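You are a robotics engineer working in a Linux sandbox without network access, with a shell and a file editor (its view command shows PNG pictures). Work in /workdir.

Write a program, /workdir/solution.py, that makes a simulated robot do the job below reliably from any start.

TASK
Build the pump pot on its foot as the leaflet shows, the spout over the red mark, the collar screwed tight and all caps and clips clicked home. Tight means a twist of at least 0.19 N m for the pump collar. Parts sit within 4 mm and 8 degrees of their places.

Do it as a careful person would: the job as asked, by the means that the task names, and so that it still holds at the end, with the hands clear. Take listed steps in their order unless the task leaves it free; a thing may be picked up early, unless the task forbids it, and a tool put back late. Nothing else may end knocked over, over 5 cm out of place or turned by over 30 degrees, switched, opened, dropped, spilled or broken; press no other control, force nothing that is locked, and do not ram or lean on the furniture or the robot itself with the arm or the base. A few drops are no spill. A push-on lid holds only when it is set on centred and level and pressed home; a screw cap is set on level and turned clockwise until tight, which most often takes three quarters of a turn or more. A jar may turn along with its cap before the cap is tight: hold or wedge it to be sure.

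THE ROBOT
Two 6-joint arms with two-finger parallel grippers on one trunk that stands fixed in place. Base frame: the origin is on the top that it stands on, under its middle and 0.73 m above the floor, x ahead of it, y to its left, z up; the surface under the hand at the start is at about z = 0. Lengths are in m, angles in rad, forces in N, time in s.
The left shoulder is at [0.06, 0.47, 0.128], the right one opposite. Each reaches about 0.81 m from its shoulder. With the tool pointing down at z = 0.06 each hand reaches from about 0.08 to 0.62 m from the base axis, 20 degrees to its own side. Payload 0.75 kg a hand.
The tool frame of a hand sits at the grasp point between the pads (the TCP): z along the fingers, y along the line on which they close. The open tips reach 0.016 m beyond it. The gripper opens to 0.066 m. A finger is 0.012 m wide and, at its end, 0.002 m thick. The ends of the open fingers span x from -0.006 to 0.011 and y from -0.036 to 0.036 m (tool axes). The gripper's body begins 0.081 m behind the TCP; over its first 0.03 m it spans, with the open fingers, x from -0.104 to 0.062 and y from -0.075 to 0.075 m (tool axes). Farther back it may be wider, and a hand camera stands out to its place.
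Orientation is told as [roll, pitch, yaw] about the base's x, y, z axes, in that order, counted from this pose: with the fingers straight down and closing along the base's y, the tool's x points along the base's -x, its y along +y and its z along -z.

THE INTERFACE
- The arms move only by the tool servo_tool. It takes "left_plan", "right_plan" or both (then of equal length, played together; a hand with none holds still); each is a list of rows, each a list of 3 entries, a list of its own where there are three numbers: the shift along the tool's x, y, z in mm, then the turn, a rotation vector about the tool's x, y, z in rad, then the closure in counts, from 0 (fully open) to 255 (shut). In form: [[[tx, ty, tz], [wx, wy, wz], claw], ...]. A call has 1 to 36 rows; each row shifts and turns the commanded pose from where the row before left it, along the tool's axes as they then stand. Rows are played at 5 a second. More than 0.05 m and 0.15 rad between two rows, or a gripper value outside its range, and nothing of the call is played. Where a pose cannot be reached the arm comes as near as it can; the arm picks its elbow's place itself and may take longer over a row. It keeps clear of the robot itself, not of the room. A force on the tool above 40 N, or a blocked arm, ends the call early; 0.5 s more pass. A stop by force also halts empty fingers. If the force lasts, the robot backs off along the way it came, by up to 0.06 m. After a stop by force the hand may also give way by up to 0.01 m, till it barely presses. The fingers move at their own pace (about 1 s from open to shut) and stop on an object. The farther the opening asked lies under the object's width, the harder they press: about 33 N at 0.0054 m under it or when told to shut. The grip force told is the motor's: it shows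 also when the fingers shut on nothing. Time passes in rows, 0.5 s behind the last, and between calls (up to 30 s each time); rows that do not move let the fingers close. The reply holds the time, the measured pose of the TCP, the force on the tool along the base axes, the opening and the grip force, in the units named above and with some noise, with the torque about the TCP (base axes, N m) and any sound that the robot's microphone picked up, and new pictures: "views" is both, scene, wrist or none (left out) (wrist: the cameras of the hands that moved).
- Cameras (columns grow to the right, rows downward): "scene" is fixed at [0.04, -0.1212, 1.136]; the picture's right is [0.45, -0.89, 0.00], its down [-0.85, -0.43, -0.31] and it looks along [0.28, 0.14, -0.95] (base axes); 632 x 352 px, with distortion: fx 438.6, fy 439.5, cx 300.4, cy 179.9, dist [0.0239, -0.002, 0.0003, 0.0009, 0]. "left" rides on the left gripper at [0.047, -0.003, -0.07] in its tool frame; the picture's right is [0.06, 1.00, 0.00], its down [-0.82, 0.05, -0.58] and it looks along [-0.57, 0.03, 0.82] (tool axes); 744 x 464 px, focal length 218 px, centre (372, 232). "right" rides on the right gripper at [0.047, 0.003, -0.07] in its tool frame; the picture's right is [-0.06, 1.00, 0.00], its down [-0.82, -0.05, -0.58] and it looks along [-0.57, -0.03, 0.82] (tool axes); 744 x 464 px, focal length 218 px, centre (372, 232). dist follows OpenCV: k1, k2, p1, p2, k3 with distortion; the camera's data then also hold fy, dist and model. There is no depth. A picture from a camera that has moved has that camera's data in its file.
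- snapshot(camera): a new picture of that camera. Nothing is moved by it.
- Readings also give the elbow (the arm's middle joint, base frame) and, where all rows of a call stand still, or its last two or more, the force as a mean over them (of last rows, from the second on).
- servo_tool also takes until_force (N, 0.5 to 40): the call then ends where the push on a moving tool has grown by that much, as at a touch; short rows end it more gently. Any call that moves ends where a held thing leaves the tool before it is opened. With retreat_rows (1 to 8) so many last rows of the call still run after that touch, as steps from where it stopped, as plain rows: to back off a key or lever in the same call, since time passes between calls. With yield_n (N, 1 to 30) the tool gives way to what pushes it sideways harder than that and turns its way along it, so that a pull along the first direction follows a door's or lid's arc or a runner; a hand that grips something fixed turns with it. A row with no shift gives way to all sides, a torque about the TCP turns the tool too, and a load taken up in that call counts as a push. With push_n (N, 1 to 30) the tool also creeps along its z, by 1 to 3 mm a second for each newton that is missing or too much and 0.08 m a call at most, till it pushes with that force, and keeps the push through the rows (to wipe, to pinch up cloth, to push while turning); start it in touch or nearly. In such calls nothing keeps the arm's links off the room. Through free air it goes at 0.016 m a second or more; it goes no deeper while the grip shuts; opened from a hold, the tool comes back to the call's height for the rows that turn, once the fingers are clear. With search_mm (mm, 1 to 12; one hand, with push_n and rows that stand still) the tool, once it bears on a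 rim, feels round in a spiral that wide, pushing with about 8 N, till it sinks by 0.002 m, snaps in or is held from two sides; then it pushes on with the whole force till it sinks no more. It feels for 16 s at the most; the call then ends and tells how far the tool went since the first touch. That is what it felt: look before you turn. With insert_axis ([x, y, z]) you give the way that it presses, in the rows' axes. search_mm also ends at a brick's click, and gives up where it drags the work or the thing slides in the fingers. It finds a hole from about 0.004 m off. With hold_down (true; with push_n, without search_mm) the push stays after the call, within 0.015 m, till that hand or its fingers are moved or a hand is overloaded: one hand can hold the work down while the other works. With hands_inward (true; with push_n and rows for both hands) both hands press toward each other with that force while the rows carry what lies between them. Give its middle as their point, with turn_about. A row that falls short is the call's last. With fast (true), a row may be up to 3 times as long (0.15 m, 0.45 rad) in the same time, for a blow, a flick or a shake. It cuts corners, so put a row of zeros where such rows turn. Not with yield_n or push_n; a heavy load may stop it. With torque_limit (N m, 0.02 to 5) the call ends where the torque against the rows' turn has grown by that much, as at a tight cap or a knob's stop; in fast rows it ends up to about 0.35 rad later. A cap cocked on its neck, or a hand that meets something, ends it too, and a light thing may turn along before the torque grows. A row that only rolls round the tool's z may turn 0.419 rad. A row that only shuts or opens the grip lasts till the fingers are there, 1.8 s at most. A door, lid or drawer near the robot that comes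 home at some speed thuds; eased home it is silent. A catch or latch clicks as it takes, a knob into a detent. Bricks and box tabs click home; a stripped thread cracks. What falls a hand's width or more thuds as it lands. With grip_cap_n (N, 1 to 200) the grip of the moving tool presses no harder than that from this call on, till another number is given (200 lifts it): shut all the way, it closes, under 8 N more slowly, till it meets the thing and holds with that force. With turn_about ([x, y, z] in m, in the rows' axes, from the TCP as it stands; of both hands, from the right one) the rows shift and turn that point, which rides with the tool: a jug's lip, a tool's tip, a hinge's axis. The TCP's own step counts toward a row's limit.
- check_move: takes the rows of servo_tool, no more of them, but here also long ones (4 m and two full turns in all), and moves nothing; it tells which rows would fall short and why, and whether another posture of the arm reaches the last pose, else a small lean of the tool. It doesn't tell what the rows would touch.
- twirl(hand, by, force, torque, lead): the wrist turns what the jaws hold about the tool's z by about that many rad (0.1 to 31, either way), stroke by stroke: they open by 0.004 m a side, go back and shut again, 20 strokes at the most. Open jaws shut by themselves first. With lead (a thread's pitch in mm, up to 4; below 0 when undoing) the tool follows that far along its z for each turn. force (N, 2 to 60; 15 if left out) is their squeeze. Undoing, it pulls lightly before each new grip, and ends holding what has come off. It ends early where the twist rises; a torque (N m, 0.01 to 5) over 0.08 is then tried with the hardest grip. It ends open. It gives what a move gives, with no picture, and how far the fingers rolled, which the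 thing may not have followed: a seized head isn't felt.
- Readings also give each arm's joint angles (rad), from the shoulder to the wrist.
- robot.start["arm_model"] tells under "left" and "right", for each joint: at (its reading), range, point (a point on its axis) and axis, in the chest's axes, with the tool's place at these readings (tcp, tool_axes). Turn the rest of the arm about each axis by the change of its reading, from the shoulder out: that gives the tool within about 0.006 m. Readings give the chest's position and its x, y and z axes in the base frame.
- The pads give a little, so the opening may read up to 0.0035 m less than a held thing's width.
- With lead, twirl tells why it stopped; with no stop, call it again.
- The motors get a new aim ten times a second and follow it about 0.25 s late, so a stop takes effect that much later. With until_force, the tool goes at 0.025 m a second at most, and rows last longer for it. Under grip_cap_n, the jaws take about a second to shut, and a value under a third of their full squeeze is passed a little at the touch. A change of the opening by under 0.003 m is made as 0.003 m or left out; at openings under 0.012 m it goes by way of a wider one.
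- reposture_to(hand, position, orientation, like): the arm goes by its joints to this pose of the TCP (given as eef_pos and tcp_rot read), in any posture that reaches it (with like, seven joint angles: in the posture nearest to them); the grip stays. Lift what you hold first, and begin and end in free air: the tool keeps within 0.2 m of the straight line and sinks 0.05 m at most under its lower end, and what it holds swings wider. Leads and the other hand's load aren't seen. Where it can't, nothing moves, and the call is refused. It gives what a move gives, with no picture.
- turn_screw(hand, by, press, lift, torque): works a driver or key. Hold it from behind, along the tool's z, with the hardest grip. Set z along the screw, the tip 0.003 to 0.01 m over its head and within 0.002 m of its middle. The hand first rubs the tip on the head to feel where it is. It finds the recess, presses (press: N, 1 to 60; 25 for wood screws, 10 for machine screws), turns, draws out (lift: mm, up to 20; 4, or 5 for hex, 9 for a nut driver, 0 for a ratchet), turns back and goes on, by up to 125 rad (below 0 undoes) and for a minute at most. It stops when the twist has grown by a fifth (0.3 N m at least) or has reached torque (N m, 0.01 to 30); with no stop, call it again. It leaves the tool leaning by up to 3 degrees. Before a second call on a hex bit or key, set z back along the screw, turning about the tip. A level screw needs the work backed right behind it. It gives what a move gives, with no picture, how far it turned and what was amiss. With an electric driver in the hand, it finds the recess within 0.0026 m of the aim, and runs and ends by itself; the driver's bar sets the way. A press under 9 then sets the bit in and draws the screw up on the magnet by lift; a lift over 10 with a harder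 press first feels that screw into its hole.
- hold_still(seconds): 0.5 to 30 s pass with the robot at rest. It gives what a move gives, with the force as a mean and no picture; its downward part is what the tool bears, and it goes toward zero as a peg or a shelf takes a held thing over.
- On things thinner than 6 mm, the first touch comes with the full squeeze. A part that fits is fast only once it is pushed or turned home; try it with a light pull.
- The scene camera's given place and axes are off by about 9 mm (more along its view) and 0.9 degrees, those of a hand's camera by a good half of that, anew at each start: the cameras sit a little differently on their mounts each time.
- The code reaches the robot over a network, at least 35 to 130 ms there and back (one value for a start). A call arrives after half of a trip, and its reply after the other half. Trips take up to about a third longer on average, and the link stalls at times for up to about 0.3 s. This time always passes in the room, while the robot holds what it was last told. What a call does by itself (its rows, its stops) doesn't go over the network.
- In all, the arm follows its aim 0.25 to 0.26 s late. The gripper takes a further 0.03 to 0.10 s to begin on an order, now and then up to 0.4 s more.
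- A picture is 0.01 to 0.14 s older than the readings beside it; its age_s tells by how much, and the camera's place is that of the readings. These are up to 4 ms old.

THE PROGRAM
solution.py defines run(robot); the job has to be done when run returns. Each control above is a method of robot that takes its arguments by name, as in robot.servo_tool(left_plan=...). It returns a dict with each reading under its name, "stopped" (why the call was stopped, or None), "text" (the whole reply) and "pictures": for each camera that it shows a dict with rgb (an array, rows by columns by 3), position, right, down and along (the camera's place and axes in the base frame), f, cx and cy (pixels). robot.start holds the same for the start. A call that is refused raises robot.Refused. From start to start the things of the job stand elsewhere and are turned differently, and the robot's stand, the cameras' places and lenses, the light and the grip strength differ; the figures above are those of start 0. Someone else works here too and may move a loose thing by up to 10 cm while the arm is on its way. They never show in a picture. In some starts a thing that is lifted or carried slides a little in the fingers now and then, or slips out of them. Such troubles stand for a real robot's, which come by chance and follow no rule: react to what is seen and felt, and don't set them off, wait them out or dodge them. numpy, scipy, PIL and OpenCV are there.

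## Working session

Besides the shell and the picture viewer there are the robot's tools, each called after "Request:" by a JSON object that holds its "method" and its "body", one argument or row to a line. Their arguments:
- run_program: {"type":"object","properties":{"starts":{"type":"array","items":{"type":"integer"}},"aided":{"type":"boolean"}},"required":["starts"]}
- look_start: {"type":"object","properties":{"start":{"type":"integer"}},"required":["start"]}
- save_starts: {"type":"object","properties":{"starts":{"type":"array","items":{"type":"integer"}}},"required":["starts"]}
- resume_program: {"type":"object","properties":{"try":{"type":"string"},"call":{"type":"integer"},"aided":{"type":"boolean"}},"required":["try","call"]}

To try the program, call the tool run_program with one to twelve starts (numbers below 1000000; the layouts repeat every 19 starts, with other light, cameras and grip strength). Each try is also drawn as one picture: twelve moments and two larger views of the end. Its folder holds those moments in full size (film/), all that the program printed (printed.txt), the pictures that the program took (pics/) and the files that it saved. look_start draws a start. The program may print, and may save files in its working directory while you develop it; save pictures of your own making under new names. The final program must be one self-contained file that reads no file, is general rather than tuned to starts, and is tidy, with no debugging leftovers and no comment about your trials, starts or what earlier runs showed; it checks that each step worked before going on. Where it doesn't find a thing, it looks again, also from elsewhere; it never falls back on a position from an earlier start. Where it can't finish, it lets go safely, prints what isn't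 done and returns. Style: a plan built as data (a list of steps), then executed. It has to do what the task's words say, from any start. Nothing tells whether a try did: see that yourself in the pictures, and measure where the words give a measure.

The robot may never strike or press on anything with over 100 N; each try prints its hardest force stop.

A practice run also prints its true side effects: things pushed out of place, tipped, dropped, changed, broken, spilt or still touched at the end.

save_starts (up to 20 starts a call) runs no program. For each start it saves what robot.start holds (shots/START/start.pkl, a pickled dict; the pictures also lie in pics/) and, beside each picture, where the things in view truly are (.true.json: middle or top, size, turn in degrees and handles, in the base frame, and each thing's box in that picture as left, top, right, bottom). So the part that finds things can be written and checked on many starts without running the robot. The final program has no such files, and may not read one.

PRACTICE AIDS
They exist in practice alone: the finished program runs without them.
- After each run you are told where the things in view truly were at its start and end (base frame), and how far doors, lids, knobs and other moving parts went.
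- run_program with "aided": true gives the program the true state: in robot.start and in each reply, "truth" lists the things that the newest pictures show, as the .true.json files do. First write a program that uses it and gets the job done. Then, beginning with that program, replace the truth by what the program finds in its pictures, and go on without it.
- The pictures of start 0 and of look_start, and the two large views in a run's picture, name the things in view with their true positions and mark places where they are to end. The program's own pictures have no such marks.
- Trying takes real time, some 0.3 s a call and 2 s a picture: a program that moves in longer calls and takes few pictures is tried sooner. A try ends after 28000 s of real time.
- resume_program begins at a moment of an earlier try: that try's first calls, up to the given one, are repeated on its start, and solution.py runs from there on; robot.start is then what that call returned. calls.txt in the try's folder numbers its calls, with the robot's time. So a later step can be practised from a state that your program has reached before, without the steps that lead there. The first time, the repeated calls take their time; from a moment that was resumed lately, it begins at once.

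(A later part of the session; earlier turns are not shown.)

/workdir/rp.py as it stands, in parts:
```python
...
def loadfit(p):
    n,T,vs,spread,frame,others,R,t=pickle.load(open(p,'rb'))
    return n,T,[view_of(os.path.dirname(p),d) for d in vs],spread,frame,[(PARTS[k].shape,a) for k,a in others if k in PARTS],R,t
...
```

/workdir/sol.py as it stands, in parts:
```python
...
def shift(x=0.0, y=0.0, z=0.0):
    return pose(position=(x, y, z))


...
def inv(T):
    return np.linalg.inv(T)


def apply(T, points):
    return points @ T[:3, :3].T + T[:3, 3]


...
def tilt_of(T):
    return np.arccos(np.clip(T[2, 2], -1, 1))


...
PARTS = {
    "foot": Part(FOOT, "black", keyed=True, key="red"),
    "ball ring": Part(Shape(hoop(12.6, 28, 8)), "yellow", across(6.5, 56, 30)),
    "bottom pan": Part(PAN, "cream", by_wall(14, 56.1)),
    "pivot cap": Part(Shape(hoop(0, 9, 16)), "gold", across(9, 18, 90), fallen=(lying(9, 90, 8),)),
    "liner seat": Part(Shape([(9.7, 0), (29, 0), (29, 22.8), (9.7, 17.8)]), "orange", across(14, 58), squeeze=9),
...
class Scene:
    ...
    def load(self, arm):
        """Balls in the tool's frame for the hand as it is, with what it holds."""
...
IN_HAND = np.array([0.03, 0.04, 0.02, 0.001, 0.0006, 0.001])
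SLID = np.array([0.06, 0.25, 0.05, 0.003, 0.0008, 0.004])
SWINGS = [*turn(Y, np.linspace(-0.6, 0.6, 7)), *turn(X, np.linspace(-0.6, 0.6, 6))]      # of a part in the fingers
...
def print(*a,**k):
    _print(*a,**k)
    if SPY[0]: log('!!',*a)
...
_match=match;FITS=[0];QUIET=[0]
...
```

```bash
cd /workdir; ls runs/039_start62/fits | grep '^v14[01]'; python - <<'E'
import cv2,glob,numpy as np
fs=sorted(glob.glob('runs/039_start62/fits/v14[01]*.png'))
ims=[cv2.imread(f)[...,::-1] for f in fs[:4]]
ims=[(255*(i/255.)**.7).astype('uint8') for i in ims]
cv2.imwrite('v/b.png',np.vstack([np.hstack(ims[:2]),np.hstack(ims[2:4])]))
E
```

```text
v1401_488.png
v1404_490.png
v1411_493.png
v1416_534.png
```

View /workdir/v/b.png

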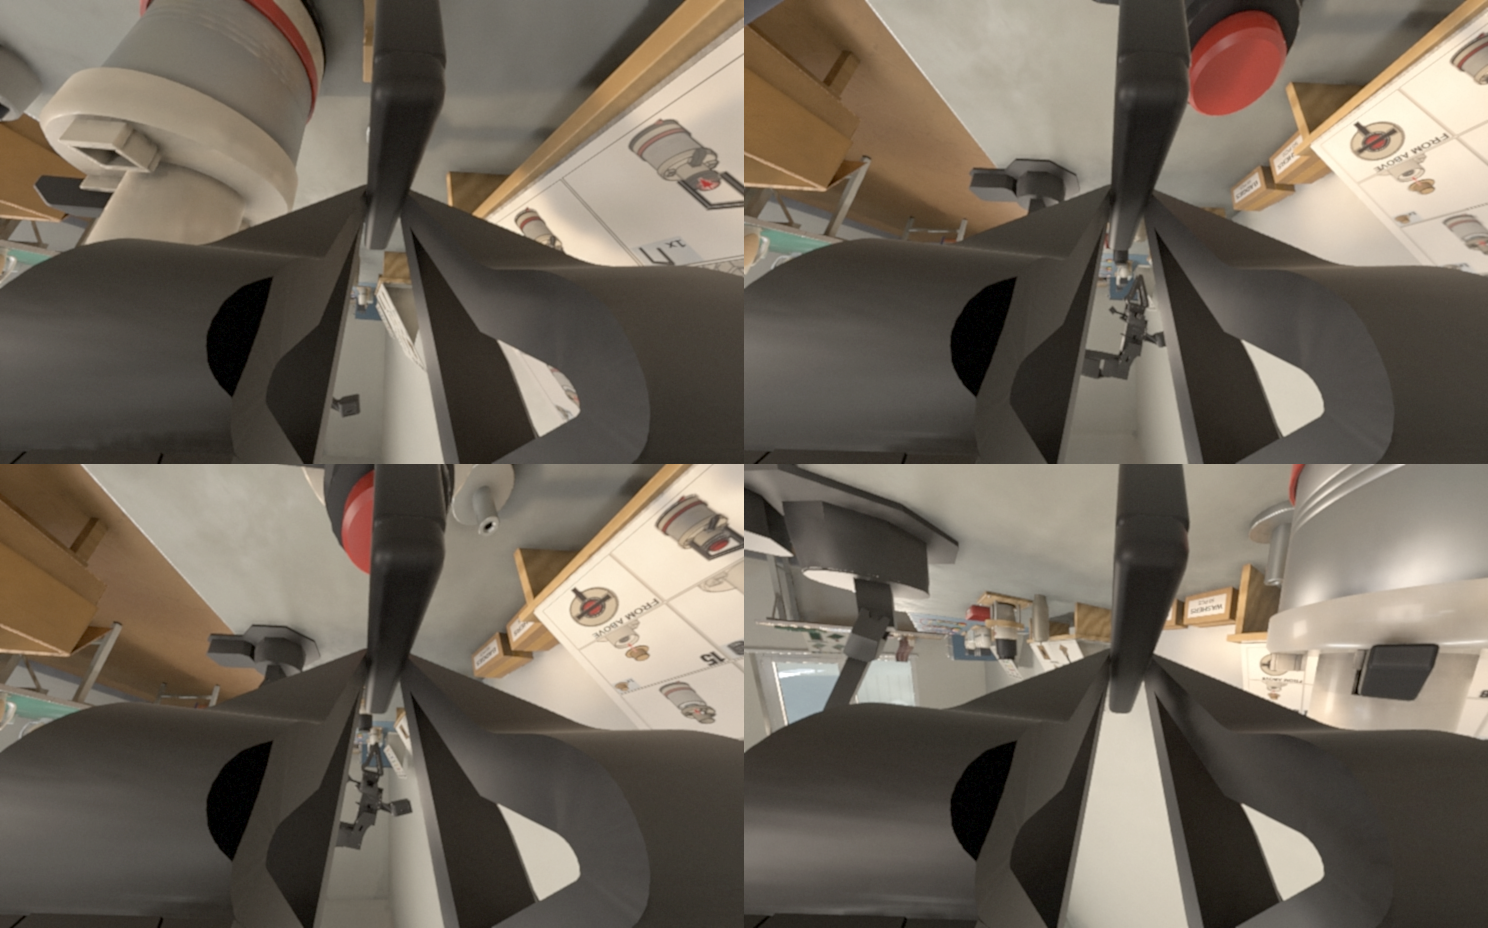

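```bash
cd /workdir; grep -n '===== 14\|!!' runs/039_start66/log.txt | tail -12; a=$(grep '===== 14' runs/039_start66/log.txt | sed 's/^\[\([0-9]*\).*/\1/'); ./lg 039_start66 $a $((a+420)) | grep -v 'hand m' | cut -c1-150 | head -90
```

```text
222:[199 288] !! fit liner seat: something near the liner seat has been moved
277:[295 407] !! fit glass liner: the glass liner does not sit right in the hand
564:[590 808] !! fit neck seal: the neck seal does not sit in its place
764:[698 956] !! fit riser tube: the riser tube is not where it was
1146:[980 1324] ===== 14 fit spring
1307:[1196 1515] !! fit spring: the spring does not go into its place
1463:[1409 1713] !! fit spring: the spring does not go into its place
1465:[1421 1739] !! fit spring: the right arm cannot go that way
1612:[1610 1907] !! fit spring: the spring does not go into its place
1614:[1622 1931] !! fit spring: the right arm cannot go that way
1760:[1807 2091] !! fit spring: the spring does not go into its place
1761:[1807 2091] !! GAVE UP 14 fit spring
[980 1324] check_home bellows m0.78 c0.93 n203 moved [0.6 0.1 -0. ]° [0.7 0.4 -0.5]mm mid [308.8 112.8 199.4] tilt 0.7 true [302. 112. 200.] 0 -8.0
[980 1324] == checkpoint 13 TRUE [302. 112. 200.]
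[980 1324] ===== 14 spring
[980 1324] next_move spring right w21 cost 2.8 pitch 45 stop None
[986 1338] approach spring m0.70 c0.91 n145 moved [0.1 0.7 -0.1]° [-0.3 0.3 -0.3]mm mid [317.8 -323.2 13.4] tilt 0.9 true [313. -324. 14.] 0 42.0
[992 1343] approach spring m0.67 c0.93 n187 moved [0.1 -0.1 -0.1]° [-0.4 0.1 -0.1]mm mid [317.3 -323.1 13.3] tilt 0.8 true [313. -324. 14.] 0 42.0
[1007 1362] sight shoulder m0.70 c0.80 n297 moved [-0.2 0.2 -0. ]° [-0.7 -1.5 0.7]mm mid [307.3 110.9 182.8] tilt 0.2 true [302. 112. 181.] 0 -95.0
[1014 1369] sight shoulder m0.69 c0.81 n285 moved [-0.3 0.1 -0. ]° [0. -0.1 0.3]mm mid [307.2 110.6 182.4] tilt 0.3 true [302. 112. 181.] 0 -95.0
[1025 1378] lower 4 [0.5 1.3 11.9] F [2.1 4.6 9.7]
[1028 1380] sight shoulder m0.68 c0.82 n290 moved [-0.2 0.1 0. ]° [0.3 0.3 0.6]mm mid [307.4 110.7 182.7] tilt 0.2 true [302. 112. 181.] 0 -95.0
[1035 1387] lower 4 [0.3 2. 11.9] F [1.1 1.4 7.3]
[1041 1391] lower 4 [0.9 2. 11.9] F [1. 4.6 7.5]
[1059 1405] lower 4 [1.4 1.7 11.9] F [1.8 4.1 9.8]
[1062 1408] sight shoulder m0.68 c0.81 n291 moved [-0.2 0.1 0. ]° [0.2 0.3 0.6]mm mid [307.5 110.9 182.7] tilt 0.3 true [302. 112. 181.] 0 -95.0
[1071 1415] lower 4 [0.6 1.5 11.8] F [1. 2.5 8. ]
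[1081 1423] lower 4 [0.4 2.1 11.7] F [-0.8 -0.5 7.7]
[1091 1431] lower 4 [1.3 1.3 11.8] F [1.2 2.7 8.7]
[1094 1433] sight shoulder m0.67 c0.81 n295 moved [-0.2 0.2 0. ]° [-0. 0.6 0.5]mm mid [307.3 111.3 182.6] tilt 0.2 true [302. 113. 181.] 0 -95.0
[1105 1442] lower 4 [1. 0.8 11.8] F [2.4 3.7 10.7]
[1114 1449] lower 4 [0.1 2.1 11.8] F [1. 1.3 7.5]
[1120 1454] lower 4 [-0.1 1.2 11.8] F [1.8 5.3 9.2]
[1123 1457] sight shoulder m0.68 c0.81 n284 moved [-0.2 0.1 0. ]° [0.2 0.2 0.7]mm mid [307.5 111.3 182.8] tilt 0.2 true [302. 113. 181.] 0 -95.0
[1131 1463] lower 4 [0.5 0.4 12. ] F [1.9 4.5 9. ]
[1147 1476] lower 4 [0.4 0.4 11.7] F [0.7 0.8 8.6]
[1158 1484] lower 4 [0.2 0.9 11.3] F [1. 3.2 10.8]
[1161 1486] sight shoulder m0.68 c0.82 n281 moved [-0.3 0.2 -0. ]° [-0.1 0.5 0.8]mm mid [307.3 111.7 182.9] tilt 0.3 true [302. 113. 181.] 0 -95.0
[1174 1497] lower 4 [0.7 0.1 11.6] F [1.1 2.6 11.1]
[1186 1507] lower 4 [0.8 0.3 11.4] F [0.8 0. 9.8]
[1194 1513] lower 4 [0.3 1.5 11.5] F [1.4 2.8 9.3]
[1196 1515] !! spring: the spring does not go into its place
[1212 1552] sight shoulder m0.65 c0.79 n263 moved [-0.2 0.1 -0. ]° [-1.8 -3.5 1. ]mm mid [307.6 111.6 183.1] tilt 0.3 true [302. 113. 181.] 0 -95.0
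[1218 1557] sight shoulder m0.66 c0.79 n288 moved [-0.1 0.2 -0. ]° [-0. 0.2 0.4]mm mid [307.5 111.6 182.5] tilt 0.2 true [302. 113. 181.] 0 -95.0
[1242 1576] lower 4 [0.7 0.1 12. ] F [0.3 -1.8 9. ]
[1245 1579] sight shoulder m0.68 c0.78 n293 moved [-0.1 0.1 -0. ]° [0.3 0.2 0.4]mm mid [307.7 111.7 182.5] tilt 0.2 true [302. 113. 181.] 0 -95.0
[1253 1586] lower 4 [0.4 0.6 12.1] F [0.6 2.9 8.1]
[1259 1590] lower 4 [0.5 1.2 12.3] F [1.7 3.7 6.8]
[1271 1600] lower 4 [0.9 1.3 12.5] F [0.7 2.3 9.2]
[1274 1602] sight shoulder m0.69 c0.78 n295 moved [-0.2 0.1 0. ]° [-0.2 0.1 0.4]mm mid [307.4 111.7 182.5] tilt 0.2 true [302. 113. 181.] 0 -95.0
[1285 1611] lower 4 [0.4 -0.8 12.1] F [0.8 2. 7.5]
[1293 1618] lower 4 [1.5 1.2 12.2] F [2.4 3.7 9.3]
[1299 1622] lower 4 [1.2 1.9 12.4] F [1.7 4.8 9.8]
[1302 1625] sight shoulder m0.69 c0.81 n304 moved [-0.2 0.1 -0. ]° [0.3 0.5 0.5]mm mid [307.6 112. 182.6] tilt 0.2 true [302. 113. 181.] 0 -95.0
[1310 1632] lower 4 [0.7 0.8 12.2] F [1.6 3.4 7.6]
[1328 1646] lower 4 [0.8 -0.1 11.7] F [-0.9 -2.4 9.6]
[1337 1652] lower 4 [-0.6 1.6 12.1] F [0.9 2.1 7.6]
[1340 1655] sight shoulder m0.69 c0.78 n289 moved [-0.2 0.2 -0. ]° [0.2 0.1 0.2]mm mid [307.7 112. 182.3] tilt 0.3 true [302. 113. 181.] 0 -95.0
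[1352 1666] lower 4 [0. 0. 11.9] F [-0.5 -0.2 9.2]
[1360 1672] lower 4 [0.5 2. 12.1] F [1.7 3.8 7.8]
[1371 1680] lower 4 [0.1 -0.9 11.8] F [-1.6 -4.6 6.6]
[1374 1683] sight shoulder m0.69 c0.81 n276 moved [-0.2 0.2 0. ]° [0. 0.1 0.5]mm mid [307.6 112. 182.6] tilt 0.2 true [302. 113. 181.] 0 -95.0
[1384 1691] lower 4 [-0.1 2.5 12.2] F [0.5 4.7 10. ]
[1393 1699] lower 4 [0.7 1.3 12.4] F [1.3 3.8 7.1]
```

```bash
cd /workdir; ./lg 039_start66 1000 1030 a | cut -c1-150; python - <<'E'
import cv2,glob,numpy as np
fs=sorted(glob.glob('runs/039_start66/fits/v1028*.png'))
i=cv2.imread(fs[0])[...,::-1]
i=(255*(i/255.)**.7).astype('uint8')[0:330,170:600]
a=cv2.resize(i,None,fx=2,fy=2,interpolation=cv2.INTER_CUBIC)
o=[cv2.resize(cv2.imread(f),(330,330)) for f in (sorted(glob.glob('runs/039_start66/fits/1028*spring.jpg'))[0],sorted(glob.glob('runs/039_start66/fits/1028*shoulder.jpg'))[0])]
cv2.imwrite('v/b.png',np.hstack([a,np.vstack(o)]))
E
```

```text
[1002 1352] take spring hand m0.72 c0.88 n227 moved [-0.6 2.5 0.3]° [-0.1 0.2 -0.7]mm mid [315.8 -324.2 63.7] tilt 2.4 true [312. -325. 64.] 0 42.0
[1007 1362] sight spring hand m0.67 c0.87 n227 moved [-0.1 0.4 0. ]° [0.1 0.1 -0. ]mm mid [303.3 116. 238.9] tilt 1.9 true [296. 114. 240.] 1 -24.0
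[1007 1362] sight shoulder m0.70 c0.80 n297 moved [-0.2 0.2 -0. ]° [-0.7 -1.5 0.7]mm mid [307.3 110.9 182.8] tilt 0.2 true [302. 112. 181.] 0 -95.0
[1014 1369] sight spring hand m0.65 c0.88 n227 moved [0.4 0. -0.2]° [0.2 0.1 -0.4]mm mid [307.1 110.6 242.9] tilt 0.5 true [300. 108. 244.] 3 -25.0
[1014 1369] sight shoulder m0.69 c0.81 n285 moved [-0.3 0.1 -0. ]° [0. -0.1 0.3]mm mid [307.2 110.6 182.4] tilt 0.3 true [302. 112. 181.] 0 -95.0
[1020 1374] at [0.8 -0.5 17.4] 0.3° F [1.3 2.9 3.3] w20.3
[1021 1375] at [-0.3 0.1 15.6] 0.3° F [1. 2.6 3.4] w20.3
[1022 1376] at [0.5 -0.4 15.2] 0.4° F [1.1 1.2 2.6] w20.3
[1023 1376] at [-0.5 0. 13.8] 0.3° F [0.7 0.3 1.1] w20.3
[1024 1377] at [-0.3 0.3 12.2] 0.3° F [1.1 0.7 4.8] w20.3
[1025 1378] at [0.5 1.3 11.9] 0.7° F [2.1 4.6 9.7] w20.3
[1025 1378] lower 4 [0.5 1.3 11.9] F [2.1 4.6 9.7]
[1028 1380] sight spring hand m0.63 c0.87 n230 moved [-0.3 0.3 0.1]° [-0.1 -0.3 0.2]mm mid [307.2 110. 242.3] tilt 0.5 true [300. 108. 243.] 2 -25.0
[1028 1380] sight shoulder m0.68 c0.82 n290 moved [-0.2 0.1 0. ]° [0.3 0.3 0.6]mm mid [307.4 110.7 182.7] tilt 0.2 true [302. 112. 181.] 0 -95.0
```

View /workdir/v/b.png

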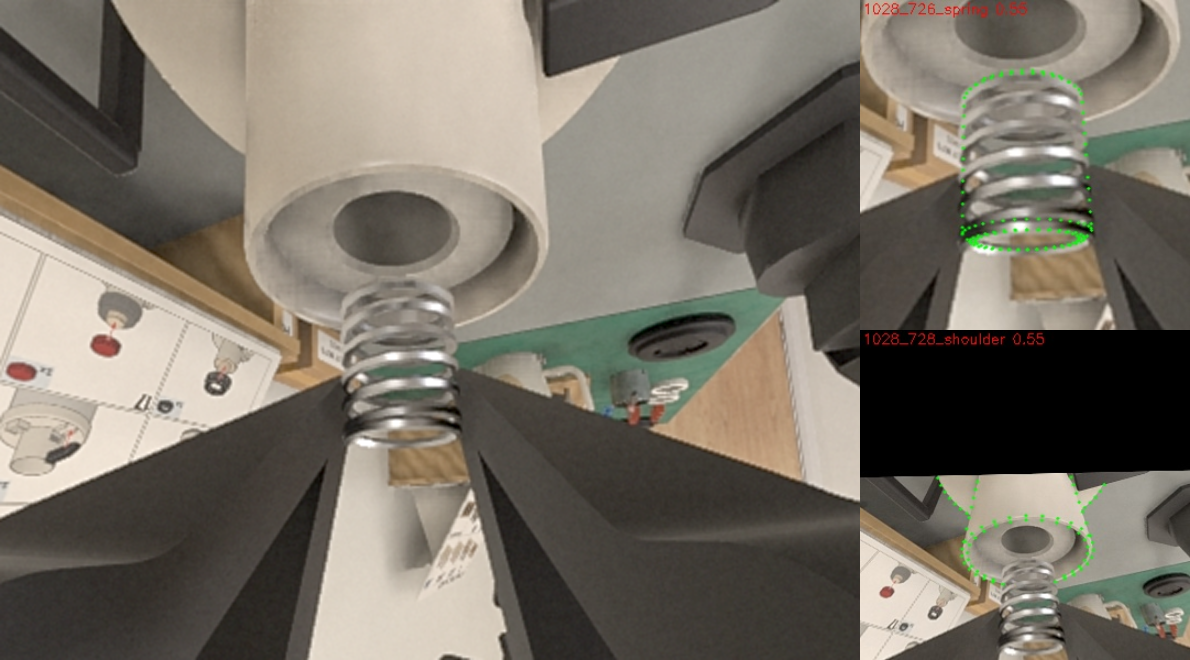

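```bash
cd /workdir; grep -n '===== 19\|!!' runs/039_start63/log.txt | tail -8; a=$(grep '===== 19' runs/039_start63/log.txt | sed 's/^\[\([0-9]*\).*/\1/'); ./lg 039_start63 $((a-10)) $((a+130)) | cut -c1-170 | head -60; cat t34.py
```

```text
31:[71 128] !! fit ball ring: the ball ring is not where it was
998:[1225 1526] ===== 19 fit handle
1394:[1482 1788] !! fit handle: the handle does not go into its place
1676:[1748 2044] !! fit handle: the handle does not go into its place
1987:[1959 2261] !! fit handle: the handle does not go into its place
2799:[2387 2787] !! fit handle: the handle does not go into its place
2802:[2430 2861] !! fit handle: the foot is nowhere to be seen
[1218 1519] lower 4 [0.5 -0.7 2.1] F [1.9 -2.4 10.1]
[1221 1521] >> heard: snap
[1221 1521] lower 27 [-0.7 -0.1 1. ] F [1.9 -2.5 12. ]
[1225 1526] == checkpoint 18 TRUE
[1225 1526] ===== 19 handle
[1225 1526] next_move handle left w12 cost 3.7 pitch 35 stop None
[1229 1532] approach handle m0.64 c0.82 n407 moved [0.3 -0.3 0.6]° [-0.6 3.1 0.2]mm mid [499.9 55. 71.6] tilt 0.5
[1234 1536] approach handle m0.57 c0.79 n492 moved [0.1 0.1 0. ]° [-0.5 0.3 0.1]mm mid [499.4 55.3 71.7] tilt 0.6
[1244 1547] take handle hand m0.66 c0.79 n306 moved [-0.1 0.2 0.5]° [-1. 0.2 -1.1]mm mid [493.8 54.2 136. ] tilt 6.0
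[1247 1557] sight handle hand m0.55 c0.85 n307 moved [-0.4 2.8 -0.5]° [0.7 0.4 0.2]mm mid [274. 57.6 257.4] tilt 2.5
[1247 1557] sight shoulder m0.66 c0.44 n38 moved [-0.2 0.5 -0.9]° [1.4 0.6 -0.6]mm mid [326.2 54.9 181.7] tilt 0.6 true [325. 59. 181.] 0 -90.0
[1254 1564] sight handle hand m0.54 c0.84 n308 moved [-0. -0.1 -0.3]° [-0.3 -0. -0.2]mm mid [326.1 54.6 255.5] tilt 0.6
[1254 1564] sight shoulder m0.48 c0.46 n47 moved [0.8 -1. -0. ]° [3.6 1.3 1.2]mm mid [329.5 56. 183.5] tilt 1.8 true [331. 59. 182.] 2 -95.0
[1258 1574] shoulder m0.46 c0.76 n388 moved [-0.2 1. 0.1]° [1.2 0.9 0.7]mm mid [331.3 57.5 183. ] tilt 1.0 true [332. 62. 182.] 1 -101.0
[1258 1574] handle hand m0.66 c0.90 n336 moved [-0. -2.3 0. ]° [-1.8 0.3 1.8]mm mid [329. 51.5 250.1] tilt 2.5
[1267 1581] lower 4 [-0.9 -1.9 11.6] F [-0.7 0.4 6.8]
[1270 1584] sight handle hand m0.52 c0.76 n310 moved [-0.2 0.6 -0.4]° [0.1 0.1 -2.4]mm mid [329.5 58.9 258. ] tilt 0.4
[1270 1584] sight shoulder m0.52 c0.36 n92 moved [-0.2 0.1 0. ]° [-1.5 3.5 0.9]mm mid [328.6 60.1 183.3] tilt 0.5 true [328. 63. 181.] 0 -102.0
[1273 1591] shoulder m0.48 c0.74 n419 moved [-0.5 0.5 -1.3]° [-0.7 -1. 0.2]mm mid [327.8 59. 182.5] tilt 0.5 true [328. 63. 181.] 0 -102.0
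[1273 1591] handle hand m0.70 c0.92 n334 moved [-0.1 -0. 0.1]° [1.2 0.4 1.2]mm mid [329.9 59.1 248.2] tilt 0.3
[1286 1601] lower 4 [0.8 0.4 11.9] F [2.6 0.1 8.2]
[1289 1604] shoulder m0.48 c0.77 n393 moved [-0.6 0.9 -1.5]° [0.1 -1. -0.1]mm mid [328.6 59. 182.2] tilt 0.7 true [328. 63. 181.] 0 -101.0
[1289 1604] handle hand m0.71 c0.92 n345 moved [0. 0.3 0. ]° [-0.4 0.1 -0.5]mm mid [327.5 61.1 248.1] tilt 0.4
[1298 1611] lower 4 [0.4 -0.8 12.7] F [5.7 -5. 6.8]
[1301 1614] shoulder m0.47 c0.76 n413 moved [-0.2 0.4 -0.4]° [-0.8 -1.1 0.2]mm mid [327.7 58.9 182.5] tilt 0.6 true [328. 63. 181.] 0 -101.0
[1301 1614] handle hand m0.71 c0.92 n341 moved [-0. 0.1 0.1]° [0.1 0.3 0.7]mm mid [328.8 61.1 246.7] tilt 0.3
[1309 1620] lower 4 [0.7 -0.5 11.9] F [5.2 -5.9 7. ]
[1312 1623] sight handle hand m0.54 c0.76 n311 moved [-0.4 0.4 0.4]° [0.3 -0.7 -1.6]mm mid [327.2 62.9 255.6] tilt 0.6
[1312 1623] sight shoulder m0.72 c0.60 n55 moved [0.8 -0.3 -0. ]° [0.3 0.4 -0. ]mm mid [328.8 60.3 182.3] tilt 1.5 true [328. 63. 181.] 0 -101.0
[1314 1630] shoulder m0.47 c0.77 n414 moved [-0.6 0.4 -0.6]° [-1.2 -1.9 0.1]mm mid [327.8 59. 182.4] tilt 0.3 true [328. 63. 181.] 0 -101.0
[1314 1630] handle hand m0.68 c0.91 n340 moved [-0. -0.5 0. ]° [1.5 0.4 1.3]mm mid [329.4 61. 245.9] tilt 0.4
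[1326 1640] lower 4 [1.1 0.4 10.9] F [1.5 0.3 11.1]
[1329 1643] shoulder m0.48 c0.76 n416 moved [-0.4 0.5 -2.1]° [-1. -2.1 0.1]mm mid [328. 58.9 182.4] tilt 0.5 true [328. 63. 181.] 0 -102.0
[1329 1643] handle hand m0.72 c0.92 n342 moved [-0. 0.2 0.1]° [-1. 0.4 -0.4]mm mid [328.4 62.2 249.5] tilt 0.2
[1341 1653] lower 4 [1.3 -0.9 11.9] F [-1.6 1.4 7. ]
[1344 1656] shoulder m0.49 c0.76 n425 moved [-0.6 0.3 -2.7]° [-1. -2.3 0. ]mm mid [328.1 58.7 182.4] tilt 0.2 true [328. 63. 181.] 0 -102.0
[1344 1656] handle hand m0.72 c0.92 n340 moved [0.1 0.6 -0. ]° [0.1 -0.1 -0.6]mm mid [329.2 63.2 249.7] tilt 0.4
[1353 1663] lower 4 [0.8 -0.2 12.2] F [0.9 -0.4 8.3]
import sys,glob,re
for d in sys.argv[1:]:
    on=False;tr=[];print(d)
    for l in open('runs/'+d+'/log.txt'):
        if '=====' in l: on='fit handle' in l
        if not on: continue
        m=re.search(r'   at \[(.*?)\] (\S+)° F \[(.*?)\]',l)
        if m: tr.append('%.1f:%.0f'%(float(m[1].split()[2]),float(m[3].split()[2])));last=m
        m=re.search(r'\] lower (\d+) \[(.*?)\]',l)
        if m: print('   ',' '.join(tr[-5:]),'|',' '.join(m[2].split()[:2]),last[2],'F',' '.join(last[3].split()[:2]));tr=[]
for d in []: pass
```

```bash
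cd /workdir; grep -n '=====\|!!' runs/039_start70/log.txt | sed -n '6,30p'; a=$(grep '===== 6' runs/039_start70/log.txt | sed 's/^\[\([0-9]*\).*/\1/'); ./lg 039_start70 $a $((a+110)) | cut -c1-175 | head -50
```

```text
153:[218 281] ===== 5 fit glass liner
194:[267 328] ===== 6 fit steel jacket
247:[347 434] !! fit steel jacket: the right arm cannot reach that far
253:[357 450] !! fit steel jacket: the right hand is empty
342:[535 713] ===== 7 press steel jacket
378:[591 778] ===== 8 fit trim band
402:[635 833] ===== 9 fit neck seal
416:[658 863] !! fit neck seal: the pot is not where it was
420:[672 891] !! fit neck seal: the pot is not where it was
515:[733 996] !! fit neck seal: the neck seal does not sit in its place
518:[805 1117] !! fit neck seal: the neck seal is nowhere to be seen
521:[873 1227] !! fit neck seal: the neck seal is nowhere to be seen
524:[948 1353] !! fit neck seal: the neck seal is nowhere to be seen
525:[948 1353] !! GAVE UP 9 fit neck seal
[267 328] check_home glass liner m0.64 c0.96 n364 moved [-0.2 -0.2 0. ]° [0.4 -0.3 0.3]mm mid [252.1 -61.1 105.2] tilt 0.3 true [255. -64. 105.] 0 -144.0
[267 328] == checkpoint 5 TRUE [255. -64. 105.]
[267 328] ===== 6 steel jacket
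[270 334] steel jacket m0.74 c0.92 n167 moved [0. 0. -0.1]° [0.7 -0.5 -0.2]mm mid [539.4 420.2 54.2] tilt 90.1 true [543. 416. 54.] 90 23.0
[273 339] steel jacket m0.61 c0.92 n165 moved [0.3 0.1 0.2]° [-0.1 -0.6 -0.1]mm mid [538.6 420.1 54.3] tilt 90.4 true [543. 416. 54.] 90 23.0
[273 339] grooves [1.2 0.8]
[273 339] next_move steel jacket left w3 cost 3.9 pitch 55 stop [144.6 72. ]
[279 359] approach steel jacket m0.76 c0.93 n290 moved [-0. -0. 0.1]° [-0.3 0.4 0.5]mm mid [538.4 421.1 54.9] tilt 90.1 true [543. 416. 54.] 90 23.0
[286 364] approach steel jacket m0.76 c0.93 n318 moved [0.1 0. 0.1]° [-0.3 -0.1 0.2]mm mid [538.1 421. 55.1] tilt 90.1 true [543. 416. 54.] 90 23.0
[302 378] take steel jacket hand m0.72 c0.92 n267 moved [-1. 5.8 3.7]° [1.2 0.3 2.1]mm mid [539.7 409.1 83.9] tilt 85.9 true [545. 404. 82.] 86 49.0
[305 387] put_down steel jacket hand m0.86 c0.94 n267 moved [0.2 0.4 0.1]° [-0.2 -0. 0.2]mm mid [147.6 73.1 106.5] tilt 0.9 true [150. 70. 107.] 1 -13.0
[315 396] lower 3 [2.7 -0.2 0. ] F [1.7 0.5 5.8]
[320 401] put_down steel jacket m0.89 c0.95 n307 moved [0.5 -0.5 0. ]° [-0.7 0.7 -0.7]mm mid [146.6 72.6 64.3] tilt 0.7 true [150. 70. 65.] 0 -14.0
[320 401] next_move steel jacket right w3 cost 1.4 pitch 15 stop None
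[326 412] approach steel jacket m0.74 c0.96 n386 moved [-0.8 0.6 -0.1]° [0.5 -0.3 0.3]mm mid [147.1 72.4 64.6] tilt 0.4 true [150. 70. 65.] 0 -14.0
[329 414] approach steel jacket m0.68 c0.96 n417 moved [0. -0. -0.]° [0.2 0.1 0.1]mm mid [147.3 72.5 64.8] tilt 0.3 true [150. 70. 65.] 0 -14.0
[344 427] take steel jacket hand m0.66 c0.95 n300 moved [-0.2 0.2 1. ]° [0.7 0.2 -0.2]mm mid [147.2 65.4 102. ] tilt 2.3 true [150. 63. 102.] 2 -14.0
[347 434] sight steel jacket hand m0.38 c0.91 n296 moved [-0.6 -1.6 0.7]° [0.5 0.5 0. ]mm mid [248.5 -60.1 255.7] tilt 2.3 true [251. -58. 242.] 5 -26.0
[347 434] sight bottom pan m0.59 c0.36 n106 moved [0. -0.1 -0. ]° [-0.6 -0.3 -0. ]mm mid [251.1 -61.1 30. ] tilt 0.1 true [255. -64. 30.] 0 -42.0
[347 434] !! steel jacket: the right arm cannot reach that far
[350 442] sight steel jacket hand m0.55 c0.96 n396 moved [-0.2 -0.1 0. ]° [0.2 0.2 -0.6]mm mid [248.9 -62.8 264. ] tilt 1.3 true [281. -61. 252.] 23 79.0
[350 442] sight bottom pan m0.64 c0.53 n93 moved [-0.1 0.1 0. ]° [-2.8 4.4 0.2]mm mid [248.4 -56.7 30.2] tilt 0.1 true [255. -64. 30.] 0 -42.0
[356 449] >> stopped in row 12 (right hand): the held thing left the tool; the commanded pose is now the measured one
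[357 450] !! steel jacket: the right hand is empty
[373 482] find steel jacket m0.68 c0.96 [134.4 -54.8 65.3] tilt 1 [0.137, -0.057, 0.065]
[376 493] steel jacket m0.70 c0.87 n110 moved [0.7 0.1 0. ]° [-0.4 -0.9 -0.5]mm mid [134. -55.7 64.9] tilt 0.1 true [137. -57. 65.] 180 52.0
```

```bash
cd /workdir; cat t33.py; python t33.py collar $(ls runs | grep '^03[569]_') | cut -c1-200
```

```text
import sys,glob,re
for run in sys.argv[2:]:
  for d in sorted(glob.glob('runs/%s_start*'%run)):
    on=False;out=[]
    for l in open(d+'/log.txt'):
        if '=====' in l: on=sys.argv[1] in l and 'fit' in l
        if not on: continue
        m=re.search(r'\] lower (\d+) \[(.*?)\]',l)
        if m and m[1]!='3': out.append(('P' if m[1]!='4' else '')+'%.0f'%float(m[2].split()[2]))
        if 'heard' in l: out.append(l.split('heard:')[1].strip())
        if '!!' in l and 'BUILT' not in l: out.append('!')
        m=re.search(r'next_move .* (left|right) .* pitch (\d+) stop None',l)
        if m: out.append(m[1][0]+m[2])
    if out: print(d[5:],' '.join(out))
```

```bash
cd /workdir; sed -i "s/'%.0f'%float/'%.1f'%float/" t33.py; python t33.py collar 035 036 039 | cut -c1-200; python - <<'E'
import cv2,glob,numpy as np
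fs=[sorted(glob.glob('runs/039_start70/fits/v%s*.png'%k))[0] for k in ('0344','0347','0350')]
ims=[(255*(cv2.imread(f)[...,::-1]/255.)**.7).astype('uint8') for f in fs]
o=[cv2.resize(cv2.imread(sorted(glob.glob('runs/039_start70/fits/%s*steeljacket.jpg'%k))[0]),(372,464)) for k in('0344','0347')]
cv2.imwrite('v/b.png',np.vstack([np.hstack(ims[:2]),np.hstack([ims[2]]+o)]))
E
awk '{n=substr($1,2)+0; if(n>=347&&n<=350) print}' runs/039_start70/log.txt | sed -e 's/  */ /g' | cut -c1-130 | awk '{print $1,$6,$7,$8,$9,$10,$11,$12,$13,$14,$15,$16,$17,$18,$19,$20,$21,$22,$23,$24}' | head -48
```

```text
035_start19 r30 0.8
035_start21 r30 ! l15 1.3
035_start22 r30 1.3
035_start25 r30 1.7
035_start26 l0 1.3
035_start28 l15 1.3
035_start29 r30 1.0
035_start30 r30 1.2
035_start34 r15 2.1
035_start35 r30 14.3 0.1
036_start20 l15 1.1
036_start27 r30 0.5 ! r30 0.6
036_start31 l15 1.2
036_start37 r15 1.5
036_start38 r30 -1.3
036_start53 r15 2.0
039_start57 r30 1.9
039_start59 l15 1.7
039_start61 r30 thud ! r30 1.2
039_start62 r30 14.6 0.4
039_start63 r30 0.9
039_start67 r30 ! l30 1.1
039_start69 l15 1.0
039_start71 l15 0.3
039_start74 r30 2.3 2.6 2.5 2.8 14.1 6.0 5.7 16.6 16.1 14.9 16.0 pop 15.8 16.0 ! thud 17.5 15.6 14.7 13.6 14.1 14.1 13.9 13.9 13.4 14.0 12.8 14.0 14.1 13.9 13.1 14.0 pop ! 6.4 2.6 3.2 7.3 2.9 3.1 7.4 
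[347 jacket hand m0.38 c0.91 n296 moved [-0.6 -1.6 0.7]° [0.5 0.5 0. ]mm mid [248.5 -60.1 255.7] tilt 2.3
[347 jacket hand m0.42 c0.94 n295 moved [-0.4 -2.7 1.9]° [2.1 0.6 3.4]mm mid [248.5 -60.8 252. ] tilt 3.4
[347 jacket hand m0.49 c0.93 n405 moved [ 4.7 4.3 -1.3]° [-2.8 -0.8 1.1]mm mid [250.2 -31.5 267.1] tilt 31.0
[347 jacket hand m0.59 c0.93 n400 moved [ 6.6 -3.7 -1.4]° [-2.8 -0.5 -0. ]mm mid [252.2 -35.1 268.6] tilt
[347 jacket hand m0.36 c0.93 n398 moved [ 0.7 -7.2 -1.3]° [-1.7 0.3 2.5]mm mid [247.6 -41. 257.9] tilt 19.3
[347 jacket hand m0.42 c0.91 n325 moved [-0.9 -2.4 0.9]° [1.3 0.2 4.6]mm mid [248.4 -58.9 250.8] tilt 3.3 tru
[347 jacket hand m0.31 c0.91 n300 moved [-1.8 -3. 0.1]° [1.2 0.6 7.7]mm mid [248.6 -66.7 248.1] tilt 8.0 true
[347 jacket hand m0.40 c0.88 n186 moved [-0.2 9. 1.3]° [1.3 0.9 1.3]mm mid [251.5 -89. 262.9] tilt 31.3 true
[347 jacket hand m0.40 c0.88 n138 moved [-0.7 8.7 1.6]° [2.4 0.9 2.8]mm mid [252. -97.4 266.9] tilt 42.5 true
[347 jacket hand m0.20 c0.94 n320 moved [ 1.4 -11.3 3.4]° [3.5 0.3 2.5]mm mid [212.8 -49.3 235.1] tilt 34.0
[347 jacket hand m0.20 c0.94 n345 moved [ 1.2 -10.5 2.2]° [ 2.4 -0.1 1.8]mm mid [229.2 -50.2 241.2] tilt
[347 jacket hand m0.45 c0.88 n334 moved [ 5.3 -3.5 1.1]° [3. 0.1 7.4]mm mid [247.9 -58.7 247.1] tilt 4.5
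[347 jacket hand m0.31 c0.95 n304 moved [-0.9 -5.1 0.2]° [ 1.1 -0.7 2.8]mm mid [254.8 -57.8 259. ] tilt
[347 jacket hand m0.26 c0.91 n268 moved [ 2.7 -9.7 -2.5]° [-1.9 -0.4 -4.8]mm mid [265. -57.1 285.6] tilt 25.0
[347 jacket hand m0.32 c0.90 n290 moved [-2.8 -3.8 -3.2]° [-2.6 -0.8 -4.7]mm mid [268.8 -61.4 295.6] tilt 31. 
[347 pan m0.59 c0.36 n106 moved [ 0. -0.1 -0. ]° [-0.6 -0.3 -0. ]mm mid [251.1 -61.1 30. ]
[347 jacket: the right arm cannot reach that far           
[350 jacket hand m0.55 c0.96 n396 moved [-0.2 -0.1 0. ]° [ 0.2 0.2 -0.6]mm mid [248.9 -62.8 264. ]
[350 jacket hand m0.53 c0.96 n394 moved [-0.2 -0.3 0. ]° [ 0.2 0.1 -0.5]mm mid [248.7 -62.7 264. ]
[350 pan m0.64 c0.53 n93 moved [-0.1 0.1 0. ]° [-2.8 4.4 0.2]mm mid [248.4 -56.7 30.2] tilt 0.1 true
```

View /workdir/v/b.png

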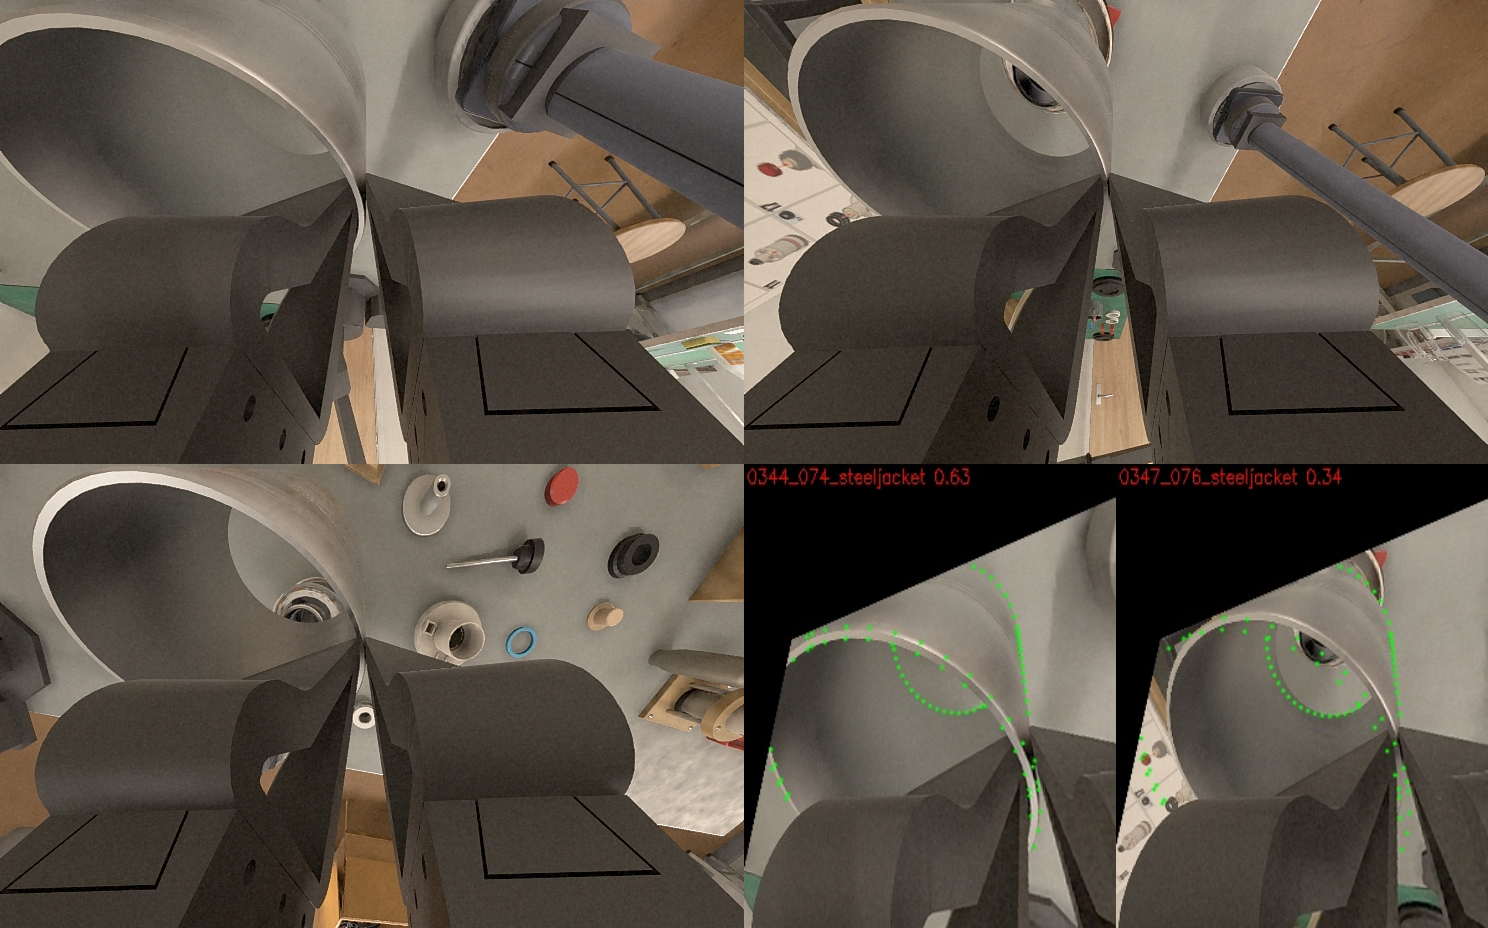

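```bash
cd /workdir; cat rp.py; sed -n 1,215p src/s1_geom.py | grep -n "^def \|^class \|^    def \|^[A-Z_]* *=" ; ls runs/039_start70/fits | wc -l; du -sh runs; df -h /workdir | tail -1
```

```text
# replay of saved fits
import sol,pickle,glob,cv2,numpy as np,os
from sol import *
def arm_of(d):
    a=Arm.__new__(Arm);a.side=d['side'];a.sign=-1 if a.side=='left' else 1;a.shoulder=np.array([.06,-.47*a.sign,.128]);a.errors=d['errors'];a.mount=d['mount'];a.table=d['table'];a.q=d['q'];a.width=d['width'];return a
def view_of(folder,d):
    return View(dict(rgb=cv2.imread(folder+'/v%s.png'%d['tag']),f=d['f'],cx=d['centre'][0]+.5,cy=d['centre'][1]+.5),arm_of(d),d['balls'])
def loadfit(p):
    n,T,vs,spread,frame,others,R,t=pickle.load(open(p,'rb'))
    return n,T,[view_of(os.path.dirname(p),d) for d in vs],spread,frame,[(PARTS[k].shape,a) for k,a in others if k in PARTS],R,t
import json
def job_at(run,ck):
    class R: start={};Refused=Exception
    cwd=os.getcwd();os.chdir('/tmp');job=restore(R(),os.path.join(cwd,'runs',run,'ck_%s.pkl'%ck));os.chdir(cwd);sol.SPY[0]=None;sol.LOGF[0]=None;return job
def pic_view(job,path,width=.012):
    d=json.load(open(path+'.json'));arm=job.scene.arms[path.endswith('right')];d['rgb']=cv2.imread(path+'.png')[...,::-1].copy()
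    arm.q=arm.solve(camera_pose(d)@inv(arm.mount));arm.width=width;o=job.scene.other(arm)
    balls=[np.column_stack(one.balls(one.q, hand_balls(one.width))) for one in (arm, o)]
    return View(d,arm,balls[0][:4])
def pics_after(run,call,n):
    L=sorted((int(os.path.basename(p).split('_')[0]),p[:-4]) for p in glob.glob('runs/%s/pics/*.png'%run));return [p for k,p in L if k>call][:n]
def pics_after_ck(job,run,n):
    L=pics_after(run,0,9999);cams=[(a.links(a.q)[2]@a.mount)[:3,3] for a in job.scene.arms if abs(a.q-a.home).max()>.1]
    k=max(i for i,p in enumerate(L) if min(norm(np.array(json.load(open(p+'.json'))['position'])-c) for c in cams)<.0006);return L[k+1:k+1+n]
18:UP = np.array([0.0, 0.0, 1.0])
20:RANDOM = np.random.default_rng(0)
23:class Trouble(Exception):
27:class NoWay(Trouble):
31:class NoRoom(NoWay):
37:def norm(v):
41:def unit(v):
45:def pose(rotation=np.eye(3), position=(0, 0, 0)):
51:def shift(x=0.0, y=0.0, z=0.0):
55:def turn(axis, angle):
66:def inv(T):
70:def apply(T, points):
74:def twist(x):
79:def untwist(T):
83:def tilt_of(T):
87:def yaw_of(T):
91:def wrap(angle):
97:def box(x0, x1, y0, y1, z0, z1):
101:def prism(outline, half_width):
105:class Shape:
108:    def __init__(self, profile=(), blocks=()):
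131:    def wire(self, step):
140:    def distance(self, points):
155:    def hides(self, eye, points):
180:    def edges(self, eye, step):
540
11G	runs
/dev/vda        252G   12G   70G  15% /
```

```bash
cd /workdir; cat > t41.py <<'E'
# list all measure_hold calls: first fit quality, number of fits, truth error of the first fit
import glob,re,pickle,numpy as np,collections
out=[]
for d in sorted(glob.glob('runs/03[569]_start*')):
    fs=sorted(glob.glob(d+'/fits/*.pkl'),key=lambda f:int(f.split('/')[-1].split('_')[1]))
    for f in fs:
        n,T,vs,spread,frame,others,R,t=pickle.load(open(f,'rb'))
        if frame is not None and np.allclose(spread,[0.03,0.04,0.02,0.001,0.0006,0.001]): out.append([f,n,1,t])
        elif frame is not None and out and out[-1][1]==n and spread[1]==0.25 and f.split('/')[-1][:4]==out[-1][0].split('/')[-1][:4]: out[-1][2]+=1
pickle.dump(out,open('holds.pkl','wb'))
c=collections.Counter((o[1],o[2]) for o in out)
for n in sorted({o[1] for o in out}): print(n,{k[1]:v for k,v in c.items() if k[0]==n})
E
python t41.py
```

```text
ball ring {2: 74}
bellows {2: 11, 8: 16, 41: 25}
bottom pan {2: 50, 8: 7, 41: 17}
collar {2: 150}
glass liner {2: 69, 8: 1, 41: 5}
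handle {2: 90, 8: 20, 41: 25, 15: 4}
liner seat {2: 73, 8: 1, 41: 1}
neck seal {2: 104}
pivot cap {2: 78}
press cap {2: 51}
push plate {2: 48, 41: 2}
riser tube {2: 95, 8: 6, 41: 13}
shoulder {2: 76, 8: 4, 41: 15}
spout {2: 243, 41: 6, 15: 4}
spring {2: 113}
steel jacket {2: 176, 8: 7, 15: 1}
trim band {8: 3, 2: 74, 15: 6, 41: 1}
```

```bash
cd /workdir; cat src/s[0-9]*.py src/dbg.py > sol.py; cat > t42.py <<'E'
from rp import *
import sys,time
out=pickle.load(open('holds.pkl','rb'));res=[]
def err(n,T,t):
    P=apply(T,PARTS[n].shape.points);c=(P.min(0)+P.max(0))/2
    tl=np.degrees(tilt_of(T));tt=t['tilt']
    return (c-np.array(t['centre']))*1e3,min(abs(tl-tt),abs(180-tl-tt))
part=int(sys.argv[1])
for i,(f,n,k,t) in enumerate(out):
    if i%2!=part: continue
    n,T,vs,spread,frame,others,R,t=loadfit(f);v=vs[0];P=PARTS[n]
    first=sol._match(P.shape,P.colour,T,[v],IN_HAND,frame,others)
    if first.quality>0.5 and k<=2: res.append((f,n,t,T,frame,[(0,0,first)]));continue
    H=[(0,0,first)]
    for sunk in (0,0.005,0.01,0.015):
        for j,sw in enumerate([np.eye(4)]+SWINGS[:3]+SWINGS[4:]):
            H.append((sunk,j+1,sol._match(P.shape,P.colour,frame@sw@inv(frame)@shift(z=-sunk)@T,[v],SLID,frame,others)))
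    res.append((f,n,t,T,frame,H))
pickle.dump(res,open('holds_%d.pkl'%part,'wb'))
E
export OMP_NUM_THREADS=1; time (python t42.py 0 & python t42.py 1; wait)
```

```text
Still running in the background as job /tmp/bash_jobs.1000/0a0264f421c7 (pid 18351).
```

```bash
cd /workdir; ls -la holds*; ps aux | grep t42 | head -3; cat /tmp/bash_jobs.1000/0a0264f421c7/stderr
```

```text
-rw-r--r-- 1 agent agent 369803 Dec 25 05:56 holds.pkl
agent    18420  0.0  0.0   4320  2652 ?        S    06:09   0:00 grep t42
```

```bash
cd /workdir; cp -r src src_bak7; python t33.py spout 035 036 039 | cut -c1-150; python t33.py handle 035 036 039 | cut -c1-200; ls holds*
```

```text
035_start19 l15 9.0 1.8 snap P-0.4
035_start21 r15 2.1 snap P0.4
035_start22 l0 1.0 snap P-0.2
035_start25 ! l0 1.4 snap P0.1
035_start26 l0 2.4 P1.1 snap P0.7
035_start28 l0 1.0 snap P-0.6
035_start29 r15 9.4 2.1 snap P0.3
035_start30 r15 1.8 snap P0.5
035_start34 ! r0 r0 1.9 P-0.6 P-0.5 ! r0 ! l45 snap 0.5
035_start35 ! l15 1.0 snap P-0.2
035_start36 r0 0.5 snap P-0.2 ! r0 pop r0 16.2 15.3 14.3 13.3 12.9 13.7 13.3 11.2 10.9 11.0 10.1 10.4 10.5 10.6 10.5 10.3 ! 10.2 9.8 9.6 9.5 10.1 10.3
036_start20 l6 -0.3 snap P-1.5
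036_start27 r12 9.6 2.2 snap P-1.5
036_start31 l6 3.0 snap P1.7
036_start32 pop pop ! ! r12 ! ! ! !
036_start33 l6 ! l6 ! l12 7.1 7.3 7.3 6.8 7.1 7.2 7.4 9.5 9.1 9.9 9.5 8.7 8.9 8.6 8.2 8.0 ! ! ! !
036_start37 l30 1.2 snap P0.0
036_start38 l12 2.1 snap P0.3
036_start53 r6 11.4 2.4 snap P0.2
039_start57 l6 0.9 snap P-0.2
039_start59 l6 3.3 snap P2.3
039_start61 l0 1.7 snap P0.7
039_start62 l18 1.3 snap P0.2
039_start63 l6 0.5 snap P-0.6
039_start64 l6 8.8 11.9 11.7 11.6 12.0 11.4 11.2 11.2 10.9 11.2 11.8 11.1 11.0 11.6 11.5 10.7 ! 9.8 10.7 10.3 10.3 11.0 10.9 10.6 11.3 10.4 11.0 11.7 
039_start66 l0 9.0 1.2 snap P-0.3
039_start67 r18 2.0 snap P0.0
039_start69 l6 8.4 0.5 snap P-1.1
039_start71 r45 0.8 snap P-1.6
039_start74 r12 12.2 5.4 12.1 5.3 5.3 11.8 12.2 2.3 snap P0.8
035_start19 l30 12.1 11.4 pop 1.0 snap P-0.6
035_start21 l20 0.9 snap P-0.9
035_start22 l35 13.5 13.3 1.5 snap P0.9
035_start25 l30 12.3 2.1 snap P0.7
035_start26 l20 -0.5 snap P-1.9
035_start28 l20 4.2 snap P3.0
035_start29 l30 1.7 snap P0.4
035_start30 l45 1.9 snap P0.8
035_start34 l45 2.4 snap P1.3
035_start35 l40 11.9 10.5 -0.1 snap P-1.3
036_start20 l25 1.7 snap P0.2
036_start27 r50 ! r50 8.9 P4.2 P3.4 P3.5 11.6 9.6 10.9 10.9 11.1 11.2 11.5 11.4 1.3 snap P0.2
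036_start31 l40 11.7 10.0 11.4 11.0 11.4 1.5 snap P0.2
036_start37 r35 11.0 0.5 snap P-1.2
036_start38 l30 11.8 13.4 12.6 12.5 12.7 12.8 12.7 12.2 12.2 13.1 11.2 11.1 9.9 12.2 0.9 snap P-2.9
036_start53 l45 12.6 14.1 10.2 13.3 13.5 13.6 13.1 13.9 12.8 12.8 9.8 12.6 12.5 11.7 11.6 12.0 ! 11.7 1.0 snap P-0.3
039_start57 l30 1.6 snap P0.3
039_start59 l20 3.1 snap P1.8
039_start61 l40 12.3 12.1 11.4 11.3 12.3 1.1 snap P0.1
039_start62 l35 ! ! ! ! ! ! !
039_start63 l35 11.6 11.9 12.7 11.9 10.9 11.9 12.2 11.4 11.6 11.8 11.6 11.6 11.8 11.9 11.4 12.1 ! 11.9 12.2 11.8 11.5 12.5 11.8 12.6 12.2 12.4 12.3 11.8 12.0 12.0 11.9 12.3 12.8 ! 15.5 14.3 14.7 16.4 
039_start67 l30 1.5 snap P-0.2
039_start69 l30 l30 l30 11.6 1.7 snap P0.9
039_start71 l30 1.5 snap P0.3
holds.pkl
```

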